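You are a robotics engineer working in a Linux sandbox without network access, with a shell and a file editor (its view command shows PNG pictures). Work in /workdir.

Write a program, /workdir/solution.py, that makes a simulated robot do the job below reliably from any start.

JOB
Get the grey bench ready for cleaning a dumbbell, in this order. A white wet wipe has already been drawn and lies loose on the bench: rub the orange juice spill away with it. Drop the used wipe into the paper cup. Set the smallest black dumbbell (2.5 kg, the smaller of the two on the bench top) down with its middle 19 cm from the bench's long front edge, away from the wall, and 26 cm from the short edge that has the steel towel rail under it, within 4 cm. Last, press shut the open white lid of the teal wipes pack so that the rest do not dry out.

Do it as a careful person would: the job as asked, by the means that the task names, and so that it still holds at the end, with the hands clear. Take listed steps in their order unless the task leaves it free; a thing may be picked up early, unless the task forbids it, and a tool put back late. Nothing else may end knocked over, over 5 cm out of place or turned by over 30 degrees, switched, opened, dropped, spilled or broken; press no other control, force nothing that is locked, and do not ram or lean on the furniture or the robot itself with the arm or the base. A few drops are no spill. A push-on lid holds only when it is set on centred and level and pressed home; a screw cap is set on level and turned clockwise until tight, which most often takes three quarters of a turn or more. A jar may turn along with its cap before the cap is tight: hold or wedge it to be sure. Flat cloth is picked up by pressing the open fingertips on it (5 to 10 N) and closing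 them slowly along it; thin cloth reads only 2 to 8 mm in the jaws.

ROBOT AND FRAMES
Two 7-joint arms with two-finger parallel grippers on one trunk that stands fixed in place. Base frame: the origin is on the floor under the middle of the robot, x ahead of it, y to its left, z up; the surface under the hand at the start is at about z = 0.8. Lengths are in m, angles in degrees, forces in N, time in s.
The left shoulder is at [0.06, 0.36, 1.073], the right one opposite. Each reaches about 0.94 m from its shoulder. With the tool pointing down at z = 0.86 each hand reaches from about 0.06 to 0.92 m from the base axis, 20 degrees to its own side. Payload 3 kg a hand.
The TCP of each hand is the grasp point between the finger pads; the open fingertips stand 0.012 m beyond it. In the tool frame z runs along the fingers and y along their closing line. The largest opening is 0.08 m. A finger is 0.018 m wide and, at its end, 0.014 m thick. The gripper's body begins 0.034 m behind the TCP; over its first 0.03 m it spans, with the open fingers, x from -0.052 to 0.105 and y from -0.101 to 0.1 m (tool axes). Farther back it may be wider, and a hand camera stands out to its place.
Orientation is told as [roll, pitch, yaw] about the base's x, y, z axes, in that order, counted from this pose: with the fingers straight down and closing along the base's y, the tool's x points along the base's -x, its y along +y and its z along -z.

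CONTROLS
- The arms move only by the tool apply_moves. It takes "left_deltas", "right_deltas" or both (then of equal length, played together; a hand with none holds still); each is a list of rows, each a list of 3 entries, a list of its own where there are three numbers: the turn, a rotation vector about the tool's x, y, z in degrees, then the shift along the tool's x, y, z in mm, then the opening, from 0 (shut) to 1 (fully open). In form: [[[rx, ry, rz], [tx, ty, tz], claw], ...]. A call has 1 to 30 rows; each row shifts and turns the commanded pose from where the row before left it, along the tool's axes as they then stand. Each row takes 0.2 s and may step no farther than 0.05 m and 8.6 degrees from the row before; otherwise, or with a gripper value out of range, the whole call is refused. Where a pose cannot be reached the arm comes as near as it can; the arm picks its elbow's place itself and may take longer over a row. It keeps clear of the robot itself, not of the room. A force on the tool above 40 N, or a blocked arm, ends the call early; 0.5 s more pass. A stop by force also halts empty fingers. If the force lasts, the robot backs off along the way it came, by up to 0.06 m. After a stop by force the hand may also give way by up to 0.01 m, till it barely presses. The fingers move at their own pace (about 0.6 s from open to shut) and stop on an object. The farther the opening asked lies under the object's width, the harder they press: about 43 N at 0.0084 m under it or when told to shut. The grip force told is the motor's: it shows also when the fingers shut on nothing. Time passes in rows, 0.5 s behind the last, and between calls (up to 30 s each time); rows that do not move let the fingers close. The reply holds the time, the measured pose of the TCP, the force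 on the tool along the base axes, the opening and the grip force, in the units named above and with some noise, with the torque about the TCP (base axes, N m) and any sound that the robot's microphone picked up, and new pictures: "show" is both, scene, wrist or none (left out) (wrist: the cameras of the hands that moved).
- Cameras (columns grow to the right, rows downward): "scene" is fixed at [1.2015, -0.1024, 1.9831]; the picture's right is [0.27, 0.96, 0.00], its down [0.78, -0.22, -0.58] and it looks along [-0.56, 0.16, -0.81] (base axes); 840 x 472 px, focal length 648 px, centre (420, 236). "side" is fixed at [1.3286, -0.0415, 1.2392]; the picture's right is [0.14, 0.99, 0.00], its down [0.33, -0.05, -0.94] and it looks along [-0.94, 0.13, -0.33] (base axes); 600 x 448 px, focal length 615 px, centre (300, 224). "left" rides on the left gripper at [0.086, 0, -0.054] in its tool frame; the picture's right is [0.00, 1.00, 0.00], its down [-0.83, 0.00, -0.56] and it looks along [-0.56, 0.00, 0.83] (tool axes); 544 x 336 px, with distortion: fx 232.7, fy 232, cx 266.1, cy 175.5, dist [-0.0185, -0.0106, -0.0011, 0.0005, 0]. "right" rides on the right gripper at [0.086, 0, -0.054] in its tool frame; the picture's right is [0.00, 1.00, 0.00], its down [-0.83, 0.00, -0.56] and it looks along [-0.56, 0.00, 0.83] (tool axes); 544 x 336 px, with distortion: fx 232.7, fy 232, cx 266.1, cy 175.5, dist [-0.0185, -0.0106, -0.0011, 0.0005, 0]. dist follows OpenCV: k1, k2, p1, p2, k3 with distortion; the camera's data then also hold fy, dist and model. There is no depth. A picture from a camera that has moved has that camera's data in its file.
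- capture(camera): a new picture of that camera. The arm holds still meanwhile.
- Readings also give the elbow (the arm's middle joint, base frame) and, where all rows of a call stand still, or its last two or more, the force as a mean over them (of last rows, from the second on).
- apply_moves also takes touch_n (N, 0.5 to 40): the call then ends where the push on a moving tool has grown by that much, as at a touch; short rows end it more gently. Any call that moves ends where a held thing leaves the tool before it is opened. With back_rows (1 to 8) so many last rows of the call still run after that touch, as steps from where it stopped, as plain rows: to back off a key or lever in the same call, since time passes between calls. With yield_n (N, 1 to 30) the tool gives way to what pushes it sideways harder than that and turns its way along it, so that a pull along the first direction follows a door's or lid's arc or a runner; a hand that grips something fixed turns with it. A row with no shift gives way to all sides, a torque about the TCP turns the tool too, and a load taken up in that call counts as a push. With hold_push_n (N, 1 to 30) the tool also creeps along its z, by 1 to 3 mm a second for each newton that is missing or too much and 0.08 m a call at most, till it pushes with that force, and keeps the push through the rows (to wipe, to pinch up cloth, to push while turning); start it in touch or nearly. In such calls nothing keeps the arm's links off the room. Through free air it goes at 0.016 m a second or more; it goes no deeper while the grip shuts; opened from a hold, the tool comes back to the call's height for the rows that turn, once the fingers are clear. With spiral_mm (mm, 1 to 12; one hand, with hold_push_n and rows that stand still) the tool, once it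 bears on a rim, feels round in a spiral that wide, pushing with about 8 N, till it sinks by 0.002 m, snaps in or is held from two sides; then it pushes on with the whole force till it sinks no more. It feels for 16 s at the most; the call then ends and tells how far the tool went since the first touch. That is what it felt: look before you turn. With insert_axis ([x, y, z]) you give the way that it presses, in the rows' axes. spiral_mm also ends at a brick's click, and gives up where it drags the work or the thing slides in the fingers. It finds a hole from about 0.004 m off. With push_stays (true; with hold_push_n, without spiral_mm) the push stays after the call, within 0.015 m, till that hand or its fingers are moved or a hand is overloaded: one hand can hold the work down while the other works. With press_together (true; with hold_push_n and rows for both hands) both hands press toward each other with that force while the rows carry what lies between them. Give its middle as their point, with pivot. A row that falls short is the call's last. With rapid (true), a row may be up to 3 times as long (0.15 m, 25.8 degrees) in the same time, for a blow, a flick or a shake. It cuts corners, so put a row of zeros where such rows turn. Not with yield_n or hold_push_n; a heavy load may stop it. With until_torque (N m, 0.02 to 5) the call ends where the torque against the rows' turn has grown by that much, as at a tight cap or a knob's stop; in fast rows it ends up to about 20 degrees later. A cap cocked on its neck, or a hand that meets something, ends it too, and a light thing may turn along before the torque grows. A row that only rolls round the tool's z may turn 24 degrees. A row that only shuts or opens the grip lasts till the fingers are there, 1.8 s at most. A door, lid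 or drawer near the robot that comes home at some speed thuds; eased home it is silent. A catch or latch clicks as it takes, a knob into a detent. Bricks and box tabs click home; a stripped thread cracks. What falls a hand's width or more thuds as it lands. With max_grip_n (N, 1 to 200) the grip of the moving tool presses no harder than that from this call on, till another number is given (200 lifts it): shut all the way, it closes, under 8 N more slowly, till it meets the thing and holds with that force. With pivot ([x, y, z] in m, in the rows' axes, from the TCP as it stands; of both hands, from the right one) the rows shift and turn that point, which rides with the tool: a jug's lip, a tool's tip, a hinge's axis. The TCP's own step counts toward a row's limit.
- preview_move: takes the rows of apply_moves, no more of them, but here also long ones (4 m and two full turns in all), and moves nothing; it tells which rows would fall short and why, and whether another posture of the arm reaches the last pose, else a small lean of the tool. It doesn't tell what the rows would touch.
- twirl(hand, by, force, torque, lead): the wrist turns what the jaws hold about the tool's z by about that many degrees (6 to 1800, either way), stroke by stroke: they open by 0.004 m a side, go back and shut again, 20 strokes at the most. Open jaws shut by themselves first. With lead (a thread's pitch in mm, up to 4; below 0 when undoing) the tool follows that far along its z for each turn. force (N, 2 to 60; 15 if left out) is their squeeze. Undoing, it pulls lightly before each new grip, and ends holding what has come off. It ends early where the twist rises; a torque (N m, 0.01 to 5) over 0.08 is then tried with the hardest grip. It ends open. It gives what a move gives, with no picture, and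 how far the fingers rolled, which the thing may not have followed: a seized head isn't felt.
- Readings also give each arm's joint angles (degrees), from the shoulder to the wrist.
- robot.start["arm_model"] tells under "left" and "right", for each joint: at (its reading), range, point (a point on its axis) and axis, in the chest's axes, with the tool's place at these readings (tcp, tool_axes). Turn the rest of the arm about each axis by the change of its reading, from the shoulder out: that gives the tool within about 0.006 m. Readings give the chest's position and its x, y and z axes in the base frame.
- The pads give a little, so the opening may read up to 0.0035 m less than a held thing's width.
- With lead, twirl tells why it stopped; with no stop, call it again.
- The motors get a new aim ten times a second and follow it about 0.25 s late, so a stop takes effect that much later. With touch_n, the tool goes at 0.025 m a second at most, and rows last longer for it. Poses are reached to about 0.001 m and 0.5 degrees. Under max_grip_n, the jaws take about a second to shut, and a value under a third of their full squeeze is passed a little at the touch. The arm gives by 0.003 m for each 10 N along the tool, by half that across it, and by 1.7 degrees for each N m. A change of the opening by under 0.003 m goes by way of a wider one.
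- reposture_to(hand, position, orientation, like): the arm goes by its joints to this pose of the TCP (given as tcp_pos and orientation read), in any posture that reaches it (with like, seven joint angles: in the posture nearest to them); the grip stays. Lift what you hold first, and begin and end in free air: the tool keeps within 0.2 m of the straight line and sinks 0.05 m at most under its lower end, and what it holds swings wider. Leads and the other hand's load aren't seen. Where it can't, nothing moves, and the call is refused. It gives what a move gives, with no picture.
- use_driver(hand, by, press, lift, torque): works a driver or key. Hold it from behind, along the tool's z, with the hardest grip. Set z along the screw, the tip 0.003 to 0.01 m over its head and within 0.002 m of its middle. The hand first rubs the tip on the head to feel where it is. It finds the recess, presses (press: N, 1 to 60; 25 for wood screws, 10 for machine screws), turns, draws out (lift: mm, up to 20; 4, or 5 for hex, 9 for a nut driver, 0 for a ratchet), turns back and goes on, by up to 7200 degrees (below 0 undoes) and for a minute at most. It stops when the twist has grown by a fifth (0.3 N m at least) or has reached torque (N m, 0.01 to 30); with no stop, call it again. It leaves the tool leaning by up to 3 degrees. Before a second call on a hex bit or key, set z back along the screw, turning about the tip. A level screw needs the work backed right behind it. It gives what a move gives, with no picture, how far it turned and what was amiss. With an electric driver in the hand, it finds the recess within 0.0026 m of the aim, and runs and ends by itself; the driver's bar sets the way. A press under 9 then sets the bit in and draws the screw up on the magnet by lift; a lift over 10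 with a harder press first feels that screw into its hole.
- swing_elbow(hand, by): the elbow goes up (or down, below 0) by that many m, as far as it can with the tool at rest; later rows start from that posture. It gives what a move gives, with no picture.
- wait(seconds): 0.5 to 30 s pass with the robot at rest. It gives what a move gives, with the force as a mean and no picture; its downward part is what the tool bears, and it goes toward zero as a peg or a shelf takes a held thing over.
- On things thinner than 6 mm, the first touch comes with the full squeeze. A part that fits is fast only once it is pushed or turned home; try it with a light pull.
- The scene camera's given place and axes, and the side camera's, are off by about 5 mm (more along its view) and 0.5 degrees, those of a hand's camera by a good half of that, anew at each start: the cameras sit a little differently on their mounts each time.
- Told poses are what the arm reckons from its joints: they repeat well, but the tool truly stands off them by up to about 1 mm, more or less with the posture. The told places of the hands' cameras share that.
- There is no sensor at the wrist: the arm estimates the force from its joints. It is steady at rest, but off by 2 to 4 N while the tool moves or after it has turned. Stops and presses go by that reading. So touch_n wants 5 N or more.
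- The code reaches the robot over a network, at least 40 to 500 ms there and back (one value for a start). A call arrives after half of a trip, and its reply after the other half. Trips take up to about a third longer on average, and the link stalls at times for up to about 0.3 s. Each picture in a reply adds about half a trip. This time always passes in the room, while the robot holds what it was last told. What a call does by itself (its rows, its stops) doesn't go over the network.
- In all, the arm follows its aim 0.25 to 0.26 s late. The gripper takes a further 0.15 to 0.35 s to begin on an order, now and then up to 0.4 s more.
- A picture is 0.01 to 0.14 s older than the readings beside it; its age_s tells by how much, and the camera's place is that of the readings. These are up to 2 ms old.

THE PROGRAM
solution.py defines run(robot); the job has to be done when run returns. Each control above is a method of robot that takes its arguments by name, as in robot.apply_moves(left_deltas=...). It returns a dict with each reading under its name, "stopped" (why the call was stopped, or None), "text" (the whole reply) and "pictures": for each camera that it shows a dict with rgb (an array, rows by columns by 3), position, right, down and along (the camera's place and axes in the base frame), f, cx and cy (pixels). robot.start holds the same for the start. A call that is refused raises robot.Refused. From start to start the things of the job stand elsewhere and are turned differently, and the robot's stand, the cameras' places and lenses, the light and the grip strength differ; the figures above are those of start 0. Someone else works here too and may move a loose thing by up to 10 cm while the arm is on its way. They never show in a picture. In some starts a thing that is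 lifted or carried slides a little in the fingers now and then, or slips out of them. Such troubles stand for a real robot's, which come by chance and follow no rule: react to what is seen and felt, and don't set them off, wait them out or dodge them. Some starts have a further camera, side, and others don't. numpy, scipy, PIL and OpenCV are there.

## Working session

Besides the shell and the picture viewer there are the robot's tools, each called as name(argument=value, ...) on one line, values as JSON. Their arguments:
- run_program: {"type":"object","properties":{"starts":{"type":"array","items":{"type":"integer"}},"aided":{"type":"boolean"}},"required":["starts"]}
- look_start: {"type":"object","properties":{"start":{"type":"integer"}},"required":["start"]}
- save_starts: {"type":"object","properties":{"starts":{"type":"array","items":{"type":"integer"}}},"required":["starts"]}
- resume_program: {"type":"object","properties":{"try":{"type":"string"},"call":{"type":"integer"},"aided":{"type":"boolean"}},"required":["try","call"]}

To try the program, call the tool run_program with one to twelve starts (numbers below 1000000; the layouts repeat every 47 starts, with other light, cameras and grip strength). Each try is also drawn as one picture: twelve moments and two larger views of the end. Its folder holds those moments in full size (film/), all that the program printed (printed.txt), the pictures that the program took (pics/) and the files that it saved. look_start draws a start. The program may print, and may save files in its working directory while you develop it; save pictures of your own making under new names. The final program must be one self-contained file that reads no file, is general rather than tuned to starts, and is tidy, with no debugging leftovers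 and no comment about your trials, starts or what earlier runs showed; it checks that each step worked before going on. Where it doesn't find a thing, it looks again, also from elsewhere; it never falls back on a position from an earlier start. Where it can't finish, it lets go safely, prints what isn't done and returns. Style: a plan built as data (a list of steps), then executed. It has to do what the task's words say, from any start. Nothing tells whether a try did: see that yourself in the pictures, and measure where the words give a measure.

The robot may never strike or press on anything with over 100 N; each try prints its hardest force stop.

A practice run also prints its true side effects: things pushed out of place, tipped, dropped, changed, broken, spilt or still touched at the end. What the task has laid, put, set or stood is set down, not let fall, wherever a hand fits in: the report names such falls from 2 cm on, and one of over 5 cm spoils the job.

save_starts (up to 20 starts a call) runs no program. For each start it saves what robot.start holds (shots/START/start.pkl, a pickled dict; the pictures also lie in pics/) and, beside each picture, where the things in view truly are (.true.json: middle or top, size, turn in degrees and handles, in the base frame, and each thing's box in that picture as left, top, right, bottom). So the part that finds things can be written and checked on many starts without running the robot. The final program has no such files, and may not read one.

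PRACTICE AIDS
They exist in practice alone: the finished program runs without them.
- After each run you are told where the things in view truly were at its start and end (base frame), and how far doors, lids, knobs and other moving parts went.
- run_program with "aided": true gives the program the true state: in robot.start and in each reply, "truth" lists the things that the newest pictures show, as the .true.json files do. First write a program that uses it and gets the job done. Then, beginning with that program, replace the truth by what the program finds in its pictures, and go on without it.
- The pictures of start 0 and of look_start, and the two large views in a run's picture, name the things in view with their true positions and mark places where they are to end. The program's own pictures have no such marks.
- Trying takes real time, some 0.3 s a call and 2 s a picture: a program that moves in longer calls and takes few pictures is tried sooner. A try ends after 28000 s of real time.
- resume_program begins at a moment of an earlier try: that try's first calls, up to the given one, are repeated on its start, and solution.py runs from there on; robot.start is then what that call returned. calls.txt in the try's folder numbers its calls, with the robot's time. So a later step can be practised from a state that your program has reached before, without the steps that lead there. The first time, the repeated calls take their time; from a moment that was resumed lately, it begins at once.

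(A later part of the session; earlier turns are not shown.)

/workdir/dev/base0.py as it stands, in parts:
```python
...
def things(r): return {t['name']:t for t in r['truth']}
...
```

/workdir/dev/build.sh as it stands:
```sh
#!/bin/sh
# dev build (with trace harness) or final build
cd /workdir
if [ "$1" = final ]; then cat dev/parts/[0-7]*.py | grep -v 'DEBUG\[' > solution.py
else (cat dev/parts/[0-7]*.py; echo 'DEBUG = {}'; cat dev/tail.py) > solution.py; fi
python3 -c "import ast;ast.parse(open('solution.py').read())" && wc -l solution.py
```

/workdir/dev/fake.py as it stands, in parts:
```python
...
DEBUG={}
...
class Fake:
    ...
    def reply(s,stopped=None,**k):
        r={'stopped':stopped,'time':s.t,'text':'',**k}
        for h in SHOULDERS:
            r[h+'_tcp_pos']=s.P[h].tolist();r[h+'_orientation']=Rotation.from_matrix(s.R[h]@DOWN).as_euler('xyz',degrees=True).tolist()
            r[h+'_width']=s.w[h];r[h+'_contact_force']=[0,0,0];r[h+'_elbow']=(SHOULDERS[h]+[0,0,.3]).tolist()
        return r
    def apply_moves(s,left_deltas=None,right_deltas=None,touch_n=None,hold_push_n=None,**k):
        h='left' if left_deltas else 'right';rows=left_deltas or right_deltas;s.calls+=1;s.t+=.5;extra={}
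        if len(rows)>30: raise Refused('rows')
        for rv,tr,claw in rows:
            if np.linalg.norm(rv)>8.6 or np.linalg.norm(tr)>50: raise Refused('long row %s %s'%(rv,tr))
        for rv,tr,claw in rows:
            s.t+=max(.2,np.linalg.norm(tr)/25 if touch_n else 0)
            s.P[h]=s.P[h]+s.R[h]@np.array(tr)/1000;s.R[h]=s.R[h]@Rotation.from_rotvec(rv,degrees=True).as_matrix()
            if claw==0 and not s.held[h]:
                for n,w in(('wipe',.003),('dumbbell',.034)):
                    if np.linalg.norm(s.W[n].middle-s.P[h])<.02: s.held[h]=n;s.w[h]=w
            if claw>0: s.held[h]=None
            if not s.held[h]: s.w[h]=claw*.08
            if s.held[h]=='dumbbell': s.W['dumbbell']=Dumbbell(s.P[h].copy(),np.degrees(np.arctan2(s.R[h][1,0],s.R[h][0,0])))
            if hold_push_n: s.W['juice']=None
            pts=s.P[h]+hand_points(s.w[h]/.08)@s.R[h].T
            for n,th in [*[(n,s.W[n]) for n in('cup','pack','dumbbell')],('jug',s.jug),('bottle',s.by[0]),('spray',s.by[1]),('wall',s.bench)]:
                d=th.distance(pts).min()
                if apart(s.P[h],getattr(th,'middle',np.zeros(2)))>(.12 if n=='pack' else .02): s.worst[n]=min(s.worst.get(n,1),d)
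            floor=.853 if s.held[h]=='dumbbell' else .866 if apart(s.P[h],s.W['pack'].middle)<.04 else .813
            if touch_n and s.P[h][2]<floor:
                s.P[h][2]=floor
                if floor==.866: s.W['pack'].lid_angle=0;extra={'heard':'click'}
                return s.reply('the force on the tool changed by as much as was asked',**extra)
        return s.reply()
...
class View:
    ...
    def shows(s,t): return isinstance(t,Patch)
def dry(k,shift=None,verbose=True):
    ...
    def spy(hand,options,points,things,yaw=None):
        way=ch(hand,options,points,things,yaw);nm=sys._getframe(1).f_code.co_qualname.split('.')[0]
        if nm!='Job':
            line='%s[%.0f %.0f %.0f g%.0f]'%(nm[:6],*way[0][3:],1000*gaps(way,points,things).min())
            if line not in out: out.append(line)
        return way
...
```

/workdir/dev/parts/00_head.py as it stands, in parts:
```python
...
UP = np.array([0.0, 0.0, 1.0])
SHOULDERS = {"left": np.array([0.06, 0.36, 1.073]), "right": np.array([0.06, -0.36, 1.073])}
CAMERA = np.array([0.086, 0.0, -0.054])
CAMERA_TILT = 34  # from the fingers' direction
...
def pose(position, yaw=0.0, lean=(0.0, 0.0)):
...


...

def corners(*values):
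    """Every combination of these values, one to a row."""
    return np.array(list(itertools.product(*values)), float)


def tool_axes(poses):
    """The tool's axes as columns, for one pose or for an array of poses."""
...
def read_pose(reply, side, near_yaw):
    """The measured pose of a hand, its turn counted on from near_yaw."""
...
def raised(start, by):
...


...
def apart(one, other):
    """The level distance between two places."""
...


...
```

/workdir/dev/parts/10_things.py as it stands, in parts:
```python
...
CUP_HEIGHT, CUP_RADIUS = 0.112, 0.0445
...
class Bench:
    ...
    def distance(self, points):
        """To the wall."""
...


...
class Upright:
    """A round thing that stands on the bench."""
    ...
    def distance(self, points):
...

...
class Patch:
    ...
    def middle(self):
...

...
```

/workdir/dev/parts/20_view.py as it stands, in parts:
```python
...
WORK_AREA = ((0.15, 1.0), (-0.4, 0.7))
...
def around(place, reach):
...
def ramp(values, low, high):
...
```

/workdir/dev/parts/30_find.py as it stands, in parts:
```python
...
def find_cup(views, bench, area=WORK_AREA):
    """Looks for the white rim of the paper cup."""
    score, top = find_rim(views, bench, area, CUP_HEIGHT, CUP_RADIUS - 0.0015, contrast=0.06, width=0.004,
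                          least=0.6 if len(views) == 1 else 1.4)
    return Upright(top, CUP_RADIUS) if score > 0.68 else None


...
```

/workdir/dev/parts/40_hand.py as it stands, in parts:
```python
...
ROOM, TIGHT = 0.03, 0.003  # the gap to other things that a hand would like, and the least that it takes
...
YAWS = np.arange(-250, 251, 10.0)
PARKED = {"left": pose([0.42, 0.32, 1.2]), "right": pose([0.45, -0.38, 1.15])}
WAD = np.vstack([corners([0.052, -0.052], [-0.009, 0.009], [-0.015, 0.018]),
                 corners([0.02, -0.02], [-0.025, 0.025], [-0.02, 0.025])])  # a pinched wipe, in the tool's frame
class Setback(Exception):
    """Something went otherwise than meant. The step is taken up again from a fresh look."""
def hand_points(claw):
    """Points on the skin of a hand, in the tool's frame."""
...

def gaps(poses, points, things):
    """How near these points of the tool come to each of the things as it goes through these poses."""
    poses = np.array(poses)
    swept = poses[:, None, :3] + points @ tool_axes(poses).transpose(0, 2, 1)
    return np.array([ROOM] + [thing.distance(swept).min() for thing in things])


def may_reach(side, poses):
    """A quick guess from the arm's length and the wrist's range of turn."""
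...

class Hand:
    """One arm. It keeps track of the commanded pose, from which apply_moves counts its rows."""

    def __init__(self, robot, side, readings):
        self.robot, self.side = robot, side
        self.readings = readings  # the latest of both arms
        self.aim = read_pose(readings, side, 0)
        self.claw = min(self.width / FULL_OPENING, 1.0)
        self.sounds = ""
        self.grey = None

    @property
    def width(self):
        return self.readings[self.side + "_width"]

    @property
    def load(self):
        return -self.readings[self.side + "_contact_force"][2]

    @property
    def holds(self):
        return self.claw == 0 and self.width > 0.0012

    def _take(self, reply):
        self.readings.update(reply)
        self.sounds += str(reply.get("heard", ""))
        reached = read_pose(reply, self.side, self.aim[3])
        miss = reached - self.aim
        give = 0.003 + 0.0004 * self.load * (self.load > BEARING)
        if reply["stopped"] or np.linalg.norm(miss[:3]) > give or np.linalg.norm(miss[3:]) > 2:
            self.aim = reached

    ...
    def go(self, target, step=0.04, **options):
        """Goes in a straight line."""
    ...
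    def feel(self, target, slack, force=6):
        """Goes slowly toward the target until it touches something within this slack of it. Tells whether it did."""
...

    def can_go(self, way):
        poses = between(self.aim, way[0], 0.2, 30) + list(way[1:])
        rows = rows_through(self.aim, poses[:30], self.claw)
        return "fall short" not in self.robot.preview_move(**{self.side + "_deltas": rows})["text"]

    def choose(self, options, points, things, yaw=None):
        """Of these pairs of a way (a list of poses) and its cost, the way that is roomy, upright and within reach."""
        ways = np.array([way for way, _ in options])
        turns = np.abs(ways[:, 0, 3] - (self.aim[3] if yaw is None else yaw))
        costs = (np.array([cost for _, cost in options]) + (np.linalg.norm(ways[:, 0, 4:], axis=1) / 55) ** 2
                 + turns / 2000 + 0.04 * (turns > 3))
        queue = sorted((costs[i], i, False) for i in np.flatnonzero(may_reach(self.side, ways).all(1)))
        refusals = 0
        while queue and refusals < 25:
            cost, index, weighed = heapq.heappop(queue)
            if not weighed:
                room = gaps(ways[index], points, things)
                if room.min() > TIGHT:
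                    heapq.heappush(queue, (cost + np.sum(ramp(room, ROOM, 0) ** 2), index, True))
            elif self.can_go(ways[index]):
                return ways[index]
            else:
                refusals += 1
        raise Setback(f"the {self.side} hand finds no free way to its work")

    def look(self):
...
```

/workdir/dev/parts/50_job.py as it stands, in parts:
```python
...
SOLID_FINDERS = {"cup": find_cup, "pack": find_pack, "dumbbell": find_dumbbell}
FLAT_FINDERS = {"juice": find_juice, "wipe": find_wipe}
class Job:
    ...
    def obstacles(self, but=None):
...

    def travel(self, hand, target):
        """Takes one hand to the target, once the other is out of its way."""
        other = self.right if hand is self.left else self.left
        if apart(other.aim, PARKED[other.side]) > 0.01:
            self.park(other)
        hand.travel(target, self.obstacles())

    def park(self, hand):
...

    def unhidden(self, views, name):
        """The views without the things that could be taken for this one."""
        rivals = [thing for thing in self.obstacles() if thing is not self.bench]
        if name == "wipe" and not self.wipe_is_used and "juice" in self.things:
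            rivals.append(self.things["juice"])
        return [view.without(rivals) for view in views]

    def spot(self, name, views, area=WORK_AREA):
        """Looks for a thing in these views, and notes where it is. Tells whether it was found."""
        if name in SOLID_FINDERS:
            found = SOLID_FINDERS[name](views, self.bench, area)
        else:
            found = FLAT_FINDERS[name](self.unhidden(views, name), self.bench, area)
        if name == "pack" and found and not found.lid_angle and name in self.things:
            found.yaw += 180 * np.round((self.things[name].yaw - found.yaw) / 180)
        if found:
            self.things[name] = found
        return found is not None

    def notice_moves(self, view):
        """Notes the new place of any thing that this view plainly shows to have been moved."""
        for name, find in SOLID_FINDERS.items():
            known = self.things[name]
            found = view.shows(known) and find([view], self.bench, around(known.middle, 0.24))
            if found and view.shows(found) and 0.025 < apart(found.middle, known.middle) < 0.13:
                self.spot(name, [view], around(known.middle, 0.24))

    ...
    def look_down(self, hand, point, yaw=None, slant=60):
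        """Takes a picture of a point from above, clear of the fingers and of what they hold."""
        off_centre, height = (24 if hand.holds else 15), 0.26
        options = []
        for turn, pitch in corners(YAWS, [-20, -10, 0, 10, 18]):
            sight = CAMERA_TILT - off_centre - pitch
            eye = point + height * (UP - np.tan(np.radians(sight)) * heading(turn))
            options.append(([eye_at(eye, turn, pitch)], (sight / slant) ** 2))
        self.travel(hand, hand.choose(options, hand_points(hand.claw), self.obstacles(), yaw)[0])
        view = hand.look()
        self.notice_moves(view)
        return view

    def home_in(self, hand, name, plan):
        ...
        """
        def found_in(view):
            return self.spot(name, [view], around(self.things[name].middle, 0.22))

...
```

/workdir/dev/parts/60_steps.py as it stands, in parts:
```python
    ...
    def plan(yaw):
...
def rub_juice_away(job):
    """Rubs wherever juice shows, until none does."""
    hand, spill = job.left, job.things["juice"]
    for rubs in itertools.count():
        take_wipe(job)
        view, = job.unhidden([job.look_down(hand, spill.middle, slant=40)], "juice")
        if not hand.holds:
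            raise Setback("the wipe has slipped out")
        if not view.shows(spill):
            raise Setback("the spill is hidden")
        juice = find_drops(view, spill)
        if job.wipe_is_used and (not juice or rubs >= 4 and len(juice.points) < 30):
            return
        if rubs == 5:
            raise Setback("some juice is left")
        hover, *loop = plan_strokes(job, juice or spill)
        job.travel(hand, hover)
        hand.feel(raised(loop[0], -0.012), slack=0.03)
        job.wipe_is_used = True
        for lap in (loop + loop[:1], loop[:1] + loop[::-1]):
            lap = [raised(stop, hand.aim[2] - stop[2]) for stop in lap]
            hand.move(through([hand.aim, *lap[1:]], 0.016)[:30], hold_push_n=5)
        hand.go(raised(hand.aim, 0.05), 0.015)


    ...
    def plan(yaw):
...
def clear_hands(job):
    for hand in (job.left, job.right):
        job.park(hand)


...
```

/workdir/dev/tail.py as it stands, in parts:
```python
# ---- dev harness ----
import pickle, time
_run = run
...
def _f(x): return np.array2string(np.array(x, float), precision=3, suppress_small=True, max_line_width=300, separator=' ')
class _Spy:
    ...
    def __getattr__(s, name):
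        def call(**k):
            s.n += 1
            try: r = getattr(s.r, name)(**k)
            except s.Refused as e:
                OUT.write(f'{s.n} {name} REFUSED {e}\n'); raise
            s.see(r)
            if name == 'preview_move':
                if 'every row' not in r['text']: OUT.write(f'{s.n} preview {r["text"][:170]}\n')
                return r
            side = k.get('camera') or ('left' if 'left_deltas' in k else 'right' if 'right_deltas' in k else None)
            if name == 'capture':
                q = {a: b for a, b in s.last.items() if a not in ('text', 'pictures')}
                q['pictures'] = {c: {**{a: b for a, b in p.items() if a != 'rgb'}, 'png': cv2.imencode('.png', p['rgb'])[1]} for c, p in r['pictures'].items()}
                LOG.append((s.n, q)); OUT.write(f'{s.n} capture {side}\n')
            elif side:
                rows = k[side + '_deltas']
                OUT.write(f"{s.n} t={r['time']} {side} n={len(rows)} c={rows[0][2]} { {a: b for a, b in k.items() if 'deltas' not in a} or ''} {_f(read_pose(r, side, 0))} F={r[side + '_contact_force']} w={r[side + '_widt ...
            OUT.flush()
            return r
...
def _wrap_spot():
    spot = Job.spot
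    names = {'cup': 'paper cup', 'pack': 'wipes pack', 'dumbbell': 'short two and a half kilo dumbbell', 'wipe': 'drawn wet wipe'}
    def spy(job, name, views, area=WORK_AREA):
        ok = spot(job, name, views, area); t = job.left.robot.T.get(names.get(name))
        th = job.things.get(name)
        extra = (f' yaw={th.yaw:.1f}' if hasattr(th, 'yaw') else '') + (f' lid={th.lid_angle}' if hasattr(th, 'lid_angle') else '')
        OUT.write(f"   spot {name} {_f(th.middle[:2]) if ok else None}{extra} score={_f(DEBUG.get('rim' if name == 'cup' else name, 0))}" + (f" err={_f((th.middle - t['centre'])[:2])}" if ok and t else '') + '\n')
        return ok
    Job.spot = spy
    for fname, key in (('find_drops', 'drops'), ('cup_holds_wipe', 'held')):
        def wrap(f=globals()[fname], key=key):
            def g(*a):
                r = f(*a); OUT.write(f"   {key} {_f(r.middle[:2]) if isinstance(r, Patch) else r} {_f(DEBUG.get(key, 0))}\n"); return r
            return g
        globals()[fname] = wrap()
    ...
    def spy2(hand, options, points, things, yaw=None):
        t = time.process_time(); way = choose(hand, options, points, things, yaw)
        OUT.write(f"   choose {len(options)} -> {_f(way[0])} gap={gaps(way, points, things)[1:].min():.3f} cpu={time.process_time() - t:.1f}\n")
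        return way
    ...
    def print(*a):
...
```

```bash
cd /workdir; cat > dev/ed.py <<'E'
def sub(path, old, new):
    path='/workdir/dev/'+(path if path.endswith('.py') else 'parts/'+[f for f in __import__('os').listdir('/workdir/dev/parts') if f.startswith(path)][0])
    s=open(path).read(); assert s.count(old)==1,(path,old,s.count(old)); open(path,'w').write(s.replace(old,new))
def cut(path, a, b, new):
    path='/workdir/dev/'+(path if path.endswith('.py') else 'parts/'+[f for f in __import__('os').listdir('/workdir/dev/parts') if f.startswith(path)][0])
    s=open(path).read(); i=s.index(a); j=s.index(b,i) if b else len(s); open(path,'w').write(s[:i]+new+s[j:])
E
python3 - <<'E'
import sys; sys.path.insert(0,'dev')
from ed import *
sub('00','''CAMERA = np''','''UPPER_ARM, FOREARM = 0.327, 0.393
WRIST_BACK, WRIST_INWARD = 0.207, 0.088  # from the TCP
CAMERA = np''')
sub('00','''def corners(*values):''','''def unit(vectors):
    return vectors / np.linalg.norm(vectors, axis=-1, keepdims=True)


def corners(*values):''')
sub('30','''    return Upright(top, CUP_RADIUS) if score > 0.68 else None''','''    return Upright(top, CUP_RADIUS) if score > (0.75 if len(views) == 1 else 0.68) else None''')
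cut('40','def gaps(','class Hand:','''def wrist_frame(side, poses):
    """Where the wrist lies from the shoulder, and the axis about which it bends, pointing to the arm's left."""
    back = -tool_axes(poses)[..., 2]
    hub = poses[..., :3] + WRIST_BACK * back - SHOULDERS[side]
    axis = unit(np.cross(back, hub))
    return hub + WRIST_INWARD * np.cross(back, axis), axis


def arm_points(side, poses):
    """Points on the skin of the elbow and of the forearm's bulging end, with the elbow as high as it goes."""
    wrist, axis = wrist_frame(side, poses)
    stretch = np.linalg.norm(wrist, axis=-1, keepdims=True)
    along = (UPPER_ARM ** 2 - FOREARM ** 2 + stretch ** 2) / (2 * stretch)
    left = unit(np.cross(UP, wrist))
    elbow = along * unit(wrist) + np.sqrt(np.maximum(UPPER_ARM ** 2 - along ** 2, 0)) * np.cross(unit(wrist), left)
    ahead = np.cross(left, UP)
    points = [elbow + 0.115 * left + 0.05 * sign * ahead for sign in (-1, 1)]
    points += [wrist + 0.13 * axis + 0.03 * sign * ahead for sign in (-1, 1)]
    points += [wrist + aside * axis - 0.06 * UP for aside in (-0.04, 0.03, 0.1)]
    return SHOULDERS[side] + np.stack(points, -2)


def gaps(poses, points, things, side=None):
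    """How near these points of the tool, and the arm on this side, come to each of the things in these poses."""
    poses = np.array(poses)
    swept = poses[:, None, :3] + points @ tool_axes(poses).transpose(0, 2, 1)
    if side:
        swept = np.concatenate([swept, arm_points(side, poses)], 1)
    return np.array([ROOM] + [thing.distance(swept).min() for thing in things])


def strain(side, poses):
    """How awkward the poses are for the arm's length and the wrist's range of turn; from 1 on they are out of reach."""
    wrist, _ = wrist_frame(side, poses)
    turn = (poses[..., 3] - np.degrees(np.arctan2(wrist[..., 1], wrist[..., 0]))) * (1 if side == "left" else -1)
    return np.maximum.reduce([ramp(turn, -105, -198), ramp(turn, 70, 108), np.linalg.norm(wrist, axis=-1) > 0.71])


''')
sub('40','''        costs = (np.array([cost for _, cost in options]) + (np.linalg.norm(ways[:, 0, 4:], axis=1) / 55) ** 2
                 + turns / 2000 + 0.04 * (turns > 3))
        queue = sorted((costs[i], i, False) for i in np.flatnonzero(may_reach(self.side, ways).all(1)))''',
'''        strains = strain(self.side, ways).max(1)
        costs = (np.array([cost for _, cost in options]) + (np.linalg.norm(ways[:, 0, 4:], axis=1) / 55) ** 2
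                 + turns / 2000 + 0.04 * (turns > 3) + 0.3 * strains)
        queue = sorted((costs[i], i, False) for i in np.flatnonzero(strains < 1))''')
sub('40','room = gaps(ways[index], points, things)','room = gaps(ways[index], points, things, self.side)')
sub('40','''    def _take(self, reply):''','''    @property
    def is_twisted(self):
        """A wide turn of the wrist leaves the upper arm twisted, and the elbow out to one side."""
        return abs(self.readings[self.side + "_joint angles"][2]) > 28

    def _take(self, reply):''')
sub('40','''    def can_go(self, way):''','''    def untwist(self, things):
        self.travel(IN_THE_OPEN[self.side], things)
        self._take(self.robot.reposture_to(hand=self.side, position=self.aim[:3].tolist(), orientation=[0, 0, 0],
                                           like=PLAIN_POSTURE))

    def can_go(self, way):''')
sub('40','''WAD = np''','''IN_THE_OPEN = {"left": pose([0.62, 0.12, 1.18]), "right": pose([0.62, -0.12, 1.18])}
PLAIN_POSTURE = [23, 10, 0, 90, 0, 80, 23]  # about that of either arm there
WAD = np''')
cut('50','    def travel(self, hand, target):','    def unhidden(','''    def get_ready(self, hand, point):
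        """Takes the other hand out of the way, and untwists this arm if it has far to go."""
        other = self.right if hand is self.left else self.left
        if apart(other.aim, PARKED[other.side]) > 0.01:
            if other.is_twisted:
                other.untwist(self.obstacles())
            other.travel(PARKED[other.side], self.obstacles())
        if hand.is_twisted and apart(hand.aim, point) > 0.16:
            hand.untwist(self.obstacles())

    def travel(self, hand, target):
        self.get_ready(hand, target)
        hand.travel(target, self.obstacles())

''')
cut('50','    def spot(self','    def notice_moves','''    def find(self, name, views, area):
        if name in SOLID_FINDERS:
            return SOLID_FINDERS[name](views, self.bench, area)
        return FLAT_FINDERS[name](self.unhidden(views, name), self.bench, area)

    def spot(self, name, views, area=WORK_AREA):
        """Looks for a thing in these views, and notes where it is. Tells whether it was found."""
        found = self.find(name, views, area)
        if name == "pack" and found and not found.lid_angle and name in self.things:
            found.yaw += 180 * np.round((self.things[name].yaw - found.yaw) / 180)
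        if found:
            self.things[name] = found
        return found is not None

''')
sub('50','''        for name, find in SOLID_FINDERS.items():
            known = self.things[name]
            found = view.shows(known) and find([view], self.bench, around(known.middle, 0.24))''','''        for name in SOLID_FINDERS:
            known = self.things[name]
            found = view.shows(known) and self.find(name, [view], around(known.middle, 0.24))''')
sub('50','''        off_centre, height = (24''','''        self.get_ready(hand, point)
        off_centre, height = (24''')
sub('50','''        self.travel(hand, hand.choose(options, hand_points(hand.claw), self.obstacles(), yaw)[0])''',
'''        hand.travel(hand.choose(options, hand_points(hand.claw), self.obstacles(), yaw)[0], self.obstacles())''')
cut('50','        def found_in(view):',None,'''        self.get_ready(hand, self.things[name].middle)
        way, seen_before = plan(None), None
        for _ in range(4):
            view = self.look_down(hand, self.things[name].middle, way[0][3])
            if not self.spot(name, [view], around(self.things[name].middle, 0.22)):
                raise Setback(f"the {name} is no longer where it was")
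            from_above = self.things[name].middle
            way = plan(way[0][3])
            hand.travel(way[0], self.obstacles())
            if seen_before is not None and apart(seen_before, from_above) < 0.01:
                return way
            from_close_by = self.find(name, [hand.look()], around(from_above, 0.22))
            if from_close_by and apart(from_close_by.middle, from_above) < 0.02:
                return way
            seen_before = from_above
        raise Setback(f"the {name} does not stay in one place")

''')
sub('60','''        job.park(hand)''','''        hand.travel(PARKED[hand.side], job.obstacles())''')
sub('60','''        job.travel(hand, hover)
        hand.feel(raised(loop''','''        hand.travel(hover, job.obstacles())
        hand.feel(raised(loop''')
# harness
cut('tail.py','    spot = Job.spot','    for fname, key','''    find = Job.find
    names = {'cup': 'paper cup', 'pack': 'wipes pack', 'dumbbell': 'short two and a half kilo dumbbell', 'wipe': 'drawn wet wipe'}
    def spy(job, name, views, area):
        th = find(job, name, views, area); t = job.left.robot.T.get(names.get(name))
        if sys._getframe(1).f_code.co_name == 'notice_moves' and (not th or apart(th.middle, job.things[name].middle) < 0.025): return th
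        extra = (f' yaw={th.yaw:.1f}' if hasattr(th, 'yaw') else '') + (f' lid={th.lid_angle}' if hasattr(th, 'lid_angle') else '')
        OUT.write(f"   {sys._getframe(1).f_code.co_name} {name} {_f(th.middle[:2]) if th else None}{extra} score={_f(DEBUG.get('rim' if name == 'cup' else name, 0))}" + (f" err={_f((th.middle - t['centre'])[:2])}" if th and t else '') + '\\n')
        return th
    Job.find = spy
''')
sub('tail.py','import pickle, time','import pickle, time, sys')
sub('tail.py',"""ey={r[side + '_elbow'][1]:.2f} ""","""ey={r[side + '_elbow'][1]:.3f} J={np.round(r[side + '_joint angles']).astype(int).tolist()} """)
sub('tail.py',"""            elif side:""","""            elif name == 'reposture_to':
                OUT.write(f"{s.n} t={r['time']} reposture {k['hand']} {r[k['hand'] + '_tcp_pos']} {r[k['hand'] + '_joint angles']} w={r[k['hand'] + '_width']} {r['stopped']}\\n")
            elif side:""")
sub('tail.py',"gaps(way, points, things)[1:]","gaps(way, points, things, hand.side)[1:]")
sub('fake.py',"r[h+'_width']=s.w[h];","r[h+'_width']=s.w[h];r[h+'_joint angles']=[0]*7;")
sub('fake.py',"1000*gaps(way,points,things).min()","1000*gaps(way,points,things,hand.side).min()")
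sub('fake.py',"            floor=.853","            s.worst['arm']=min(s.worst.get('arm',1),s.bench.distance(arm_points(h,read_pose(s.reply(),h,0))).min())\n            floor=.853")
E
python3 - <<'E'
import sys; sys.path.insert(0,'/workdir/dev')
import os; os.chdir('/workdir')
exec(open('dev/fake.py').read().split("if __name__")[0])
for p,e in (([0.6,0.3,1.17,0,0,0],[0.12,0.35,1.39]),([0.39,0.13,1.06,-90,0,0],[0.01,0.39,1.4]),([0.75,0,0.89,20,0,0],[0.34,0.23,1.19])):
    print(arm_points('left',np.array(p,float)).round(3).tolist(),e)
E
python3 dev/fake.py $(seq 0 19) | cut -c1-250
```

```text
[[0.085, 0.473, 1.394], [0.185, 0.462, 1.394], [0.497, 0.442, 1.377], [0.557, 0.436, 1.377], [0.508, 0.27, 1.317], [0.516, 0.34, 1.317], [0.524, 0.409, 1.317]] [0.12, 0.35, 1.39]
[[0.038, 0.516, 1.395], [0.12, 0.459, 1.395], [0.368, 0.304, 1.267], [0.417, 0.27, 1.267], [0.295, 0.148, 1.207], [0.335, 0.205, 1.207], [0.375, 0.262, 1.207]] [0.01, 0.39, 1.4]
[[0.341, 0.343, 1.185], [0.43, 0.297, 1.185], [0.706, 0.17, 1.097], [0.759, 0.142, 1.097], [0.653, 0.005, 1.037], [0.686, 0.067, 1.037], [0.718, 0.129, 1.037]] [0.34, 0.23, 1.19]
0 t=105 calls=50 shots=18 cpu=2 take_w[0 0 0 g30] plan_s[-20 0 0 g24] drop_w[-20 0 0 g30] place_[111 -3 8 g30] shut_l[-90 0 0 g24] {}
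1 t=105 calls=51 shots=18 cpu=2 take_w[0 0 0 g30] plan_s[-190 15 -3 g17] drop_w[-100 0 0 g30] place_[7 9 1 g30] shut_l[-100 0 0 g27] {'pack': 16, 'arm': 9}
2 t=99 calls=50 shots=18 cpu=2 take_w[0 0 0 g30] plan_s[-10 28 -5 g27] drop_w[-10 0 0 g30] place_[106 -2 9 g30] shut_l[-90 12 -0 g27] {'arm': -7}
3 t=101 calls=52 shots=18 cpu=2 take_w[0 0 0 g30] plan_s[-20 14 -5 g28] drop_w[20 0 0 g30] place_[80 2 9 g30] shut_l[-90 0 0 g30] {'arm': 10}
4 t=103 calls=50 shots=18 cpu=2 take_w[0 0 0 g30] plan_s[-150 0 0 g21] drop_w[-100 0 0 g30] place_[111 -3 8 g30] shut_l[-90 -0 -12 g26] {'arm': 13}
5 t=101 calls=50 shots=18 cpu=2 take_w[0 0 0 g30] plan_s[-170 15 3 g21] drop_w[-60 0 0 g30] place_[98 -1 9 g30] shut_l[-90 -0 -12 g24] {'arm': 5}
6 t=102 calls=49 shots=18 cpu=2 take_w[10 0 0 g30] plan_s[-140 0 0 g30] drop_w[-120 0 0 g30] place_[120 -4 8 g30] shut_l[-90 -0 -12 g24] {}
7 t=104 calls=51 shots=18 cpu=2 take_w[0 0 0 g30] plan_s[0 15 0 g29] drop_w[60 -0 -20 g20] place_[103 -2 9 g30] shut_l[-90 0 0 g24] {'bottle': 5, 'arm': 7}
8 t=107 calls=53 shots=18 cpu=2 take_w[0 0 0 g30] plan_s[-190 0 0 g30] drop_w[0 -0 -10 g30] place_[85 1 9 g30] shut_l[-90 0 0 g24] {'arm': 9}
9 t=102 calls=51 shots=18 cpu=2 take_w[0 0 0 g30] plan_s[-180 15 0 g27] drop_w[-120 -7 7 g30] place_[52 6 7 g30] shut_l[-60 12 -0 g28] {'arm': 5}
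10 t=102 calls=51 shots=18 cpu=2 take_w[0 0 0 g30] plan_s[-140 11 10 g21] drop_w[-80 0 0 g30] place_[5 9 1 g30] shut_l[-90 -0 -12 g29] {'dumbbell': 17, 'arm': 5}
11 t=99 calls=50 shots=18 cpu=2 take_w[0 0 0 g30] plan_s[0 0 0 g24] drop_w[0 0 0 g30] place_[88 0 9 g30] shut_l[-90 -0 -12 g24] {'arm': 14}
12 t=97 calls=50 shots=18 cpu=2 take_w[-20 0 -0 g20] plan_s[-50 18 -21 g24] drop_w[-50 0 0 g30] place_[68 3 8 g30] shut_l[-90 -0 -12 g24] {}
13 t=104 calls=50 shots=18 cpu=2 take_w[0 0 0 g30] plan_s[-10 28 -5 g22] drop_w[-10 0 10 g30] place_[85 1 9 g30] shut_l[-90 12 -0 g27] {'arm': -7}
14 t=98 calls=50 shots=18 cpu=2 take_w[-30 0 -0 g30] plan_s[-10 15 -3 g21] drop_w[-10 0 0 g30] place_[101 -2 9 g30] shut_l[-90 0 0 g24] {'dumbbell': 20, 'arm': 0}
15 t=104 calls=50 shots=18 cpu=3 take_w[0 0 0 g30] plan_s[-10 28 -5 g15] drop_w[-10 0 10 g30] place_[92 -0 9 g28] shut_l[-90 0 0 g30] {'dumbbell': 14, 'arm': 3}
16 t=103 calls=50 shots=18 cpu=2 take_w[0 -10 -0 g28] plan_s[-130 0 0 g30] drop_w[-130 0 0 g30] place_[120 -4 8 g30] shut_l[-90 -0 -12 g28] {'arm': 5}
17 t=103 calls=50 shots=18 cpu=2 take_w[0 0 0 g30] plan_s[-150 0 0 g24] drop_w[-110 0 0 g30] place_[110 -3 8 g30] shut_l[-90 -0 -12 g25] {}
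18 t=99 calls=50 shots=18 cpu=3 take_w[0 0 0 g30] plan_s[-20 0 0 g29] drop_w[90 7 7 g22] place_[95 -1 9 g30] shut_l[-80 -0 -12 g19] {'cup': 19}
19 t=103 calls=51 shots=18 cpu=2 take_w[20 0 0 g30] plan_s[-160 14 5 g30] drop_w[-120 0 0 g30] place_[15 9 2 g30] shut_l[-90 -0 -12 g24] {'arm': 6}
```

```bash
cd /workdir; sed -i 's/PARKED = {"left": pose(\[0.42, 0.32, 1.2\])/PARKED = {"left": pose([0.58, 0.31, 1.2])/' dev/parts/40_hand.py; python3 dev/fake.py $(seq 0 19) | sed 's/.*{/{/' | tr '\n' ' '; sh dev/build.sh
```

```text
{} {'pack': 16} {} {} {} {} {} {'bottle': 5} {} {} {'dumbbell': 17} {} {} {} {'dumbbell': 20} {'dumbbell': 14} {} {} {'cup': 19} {} 1328 solution.py
```

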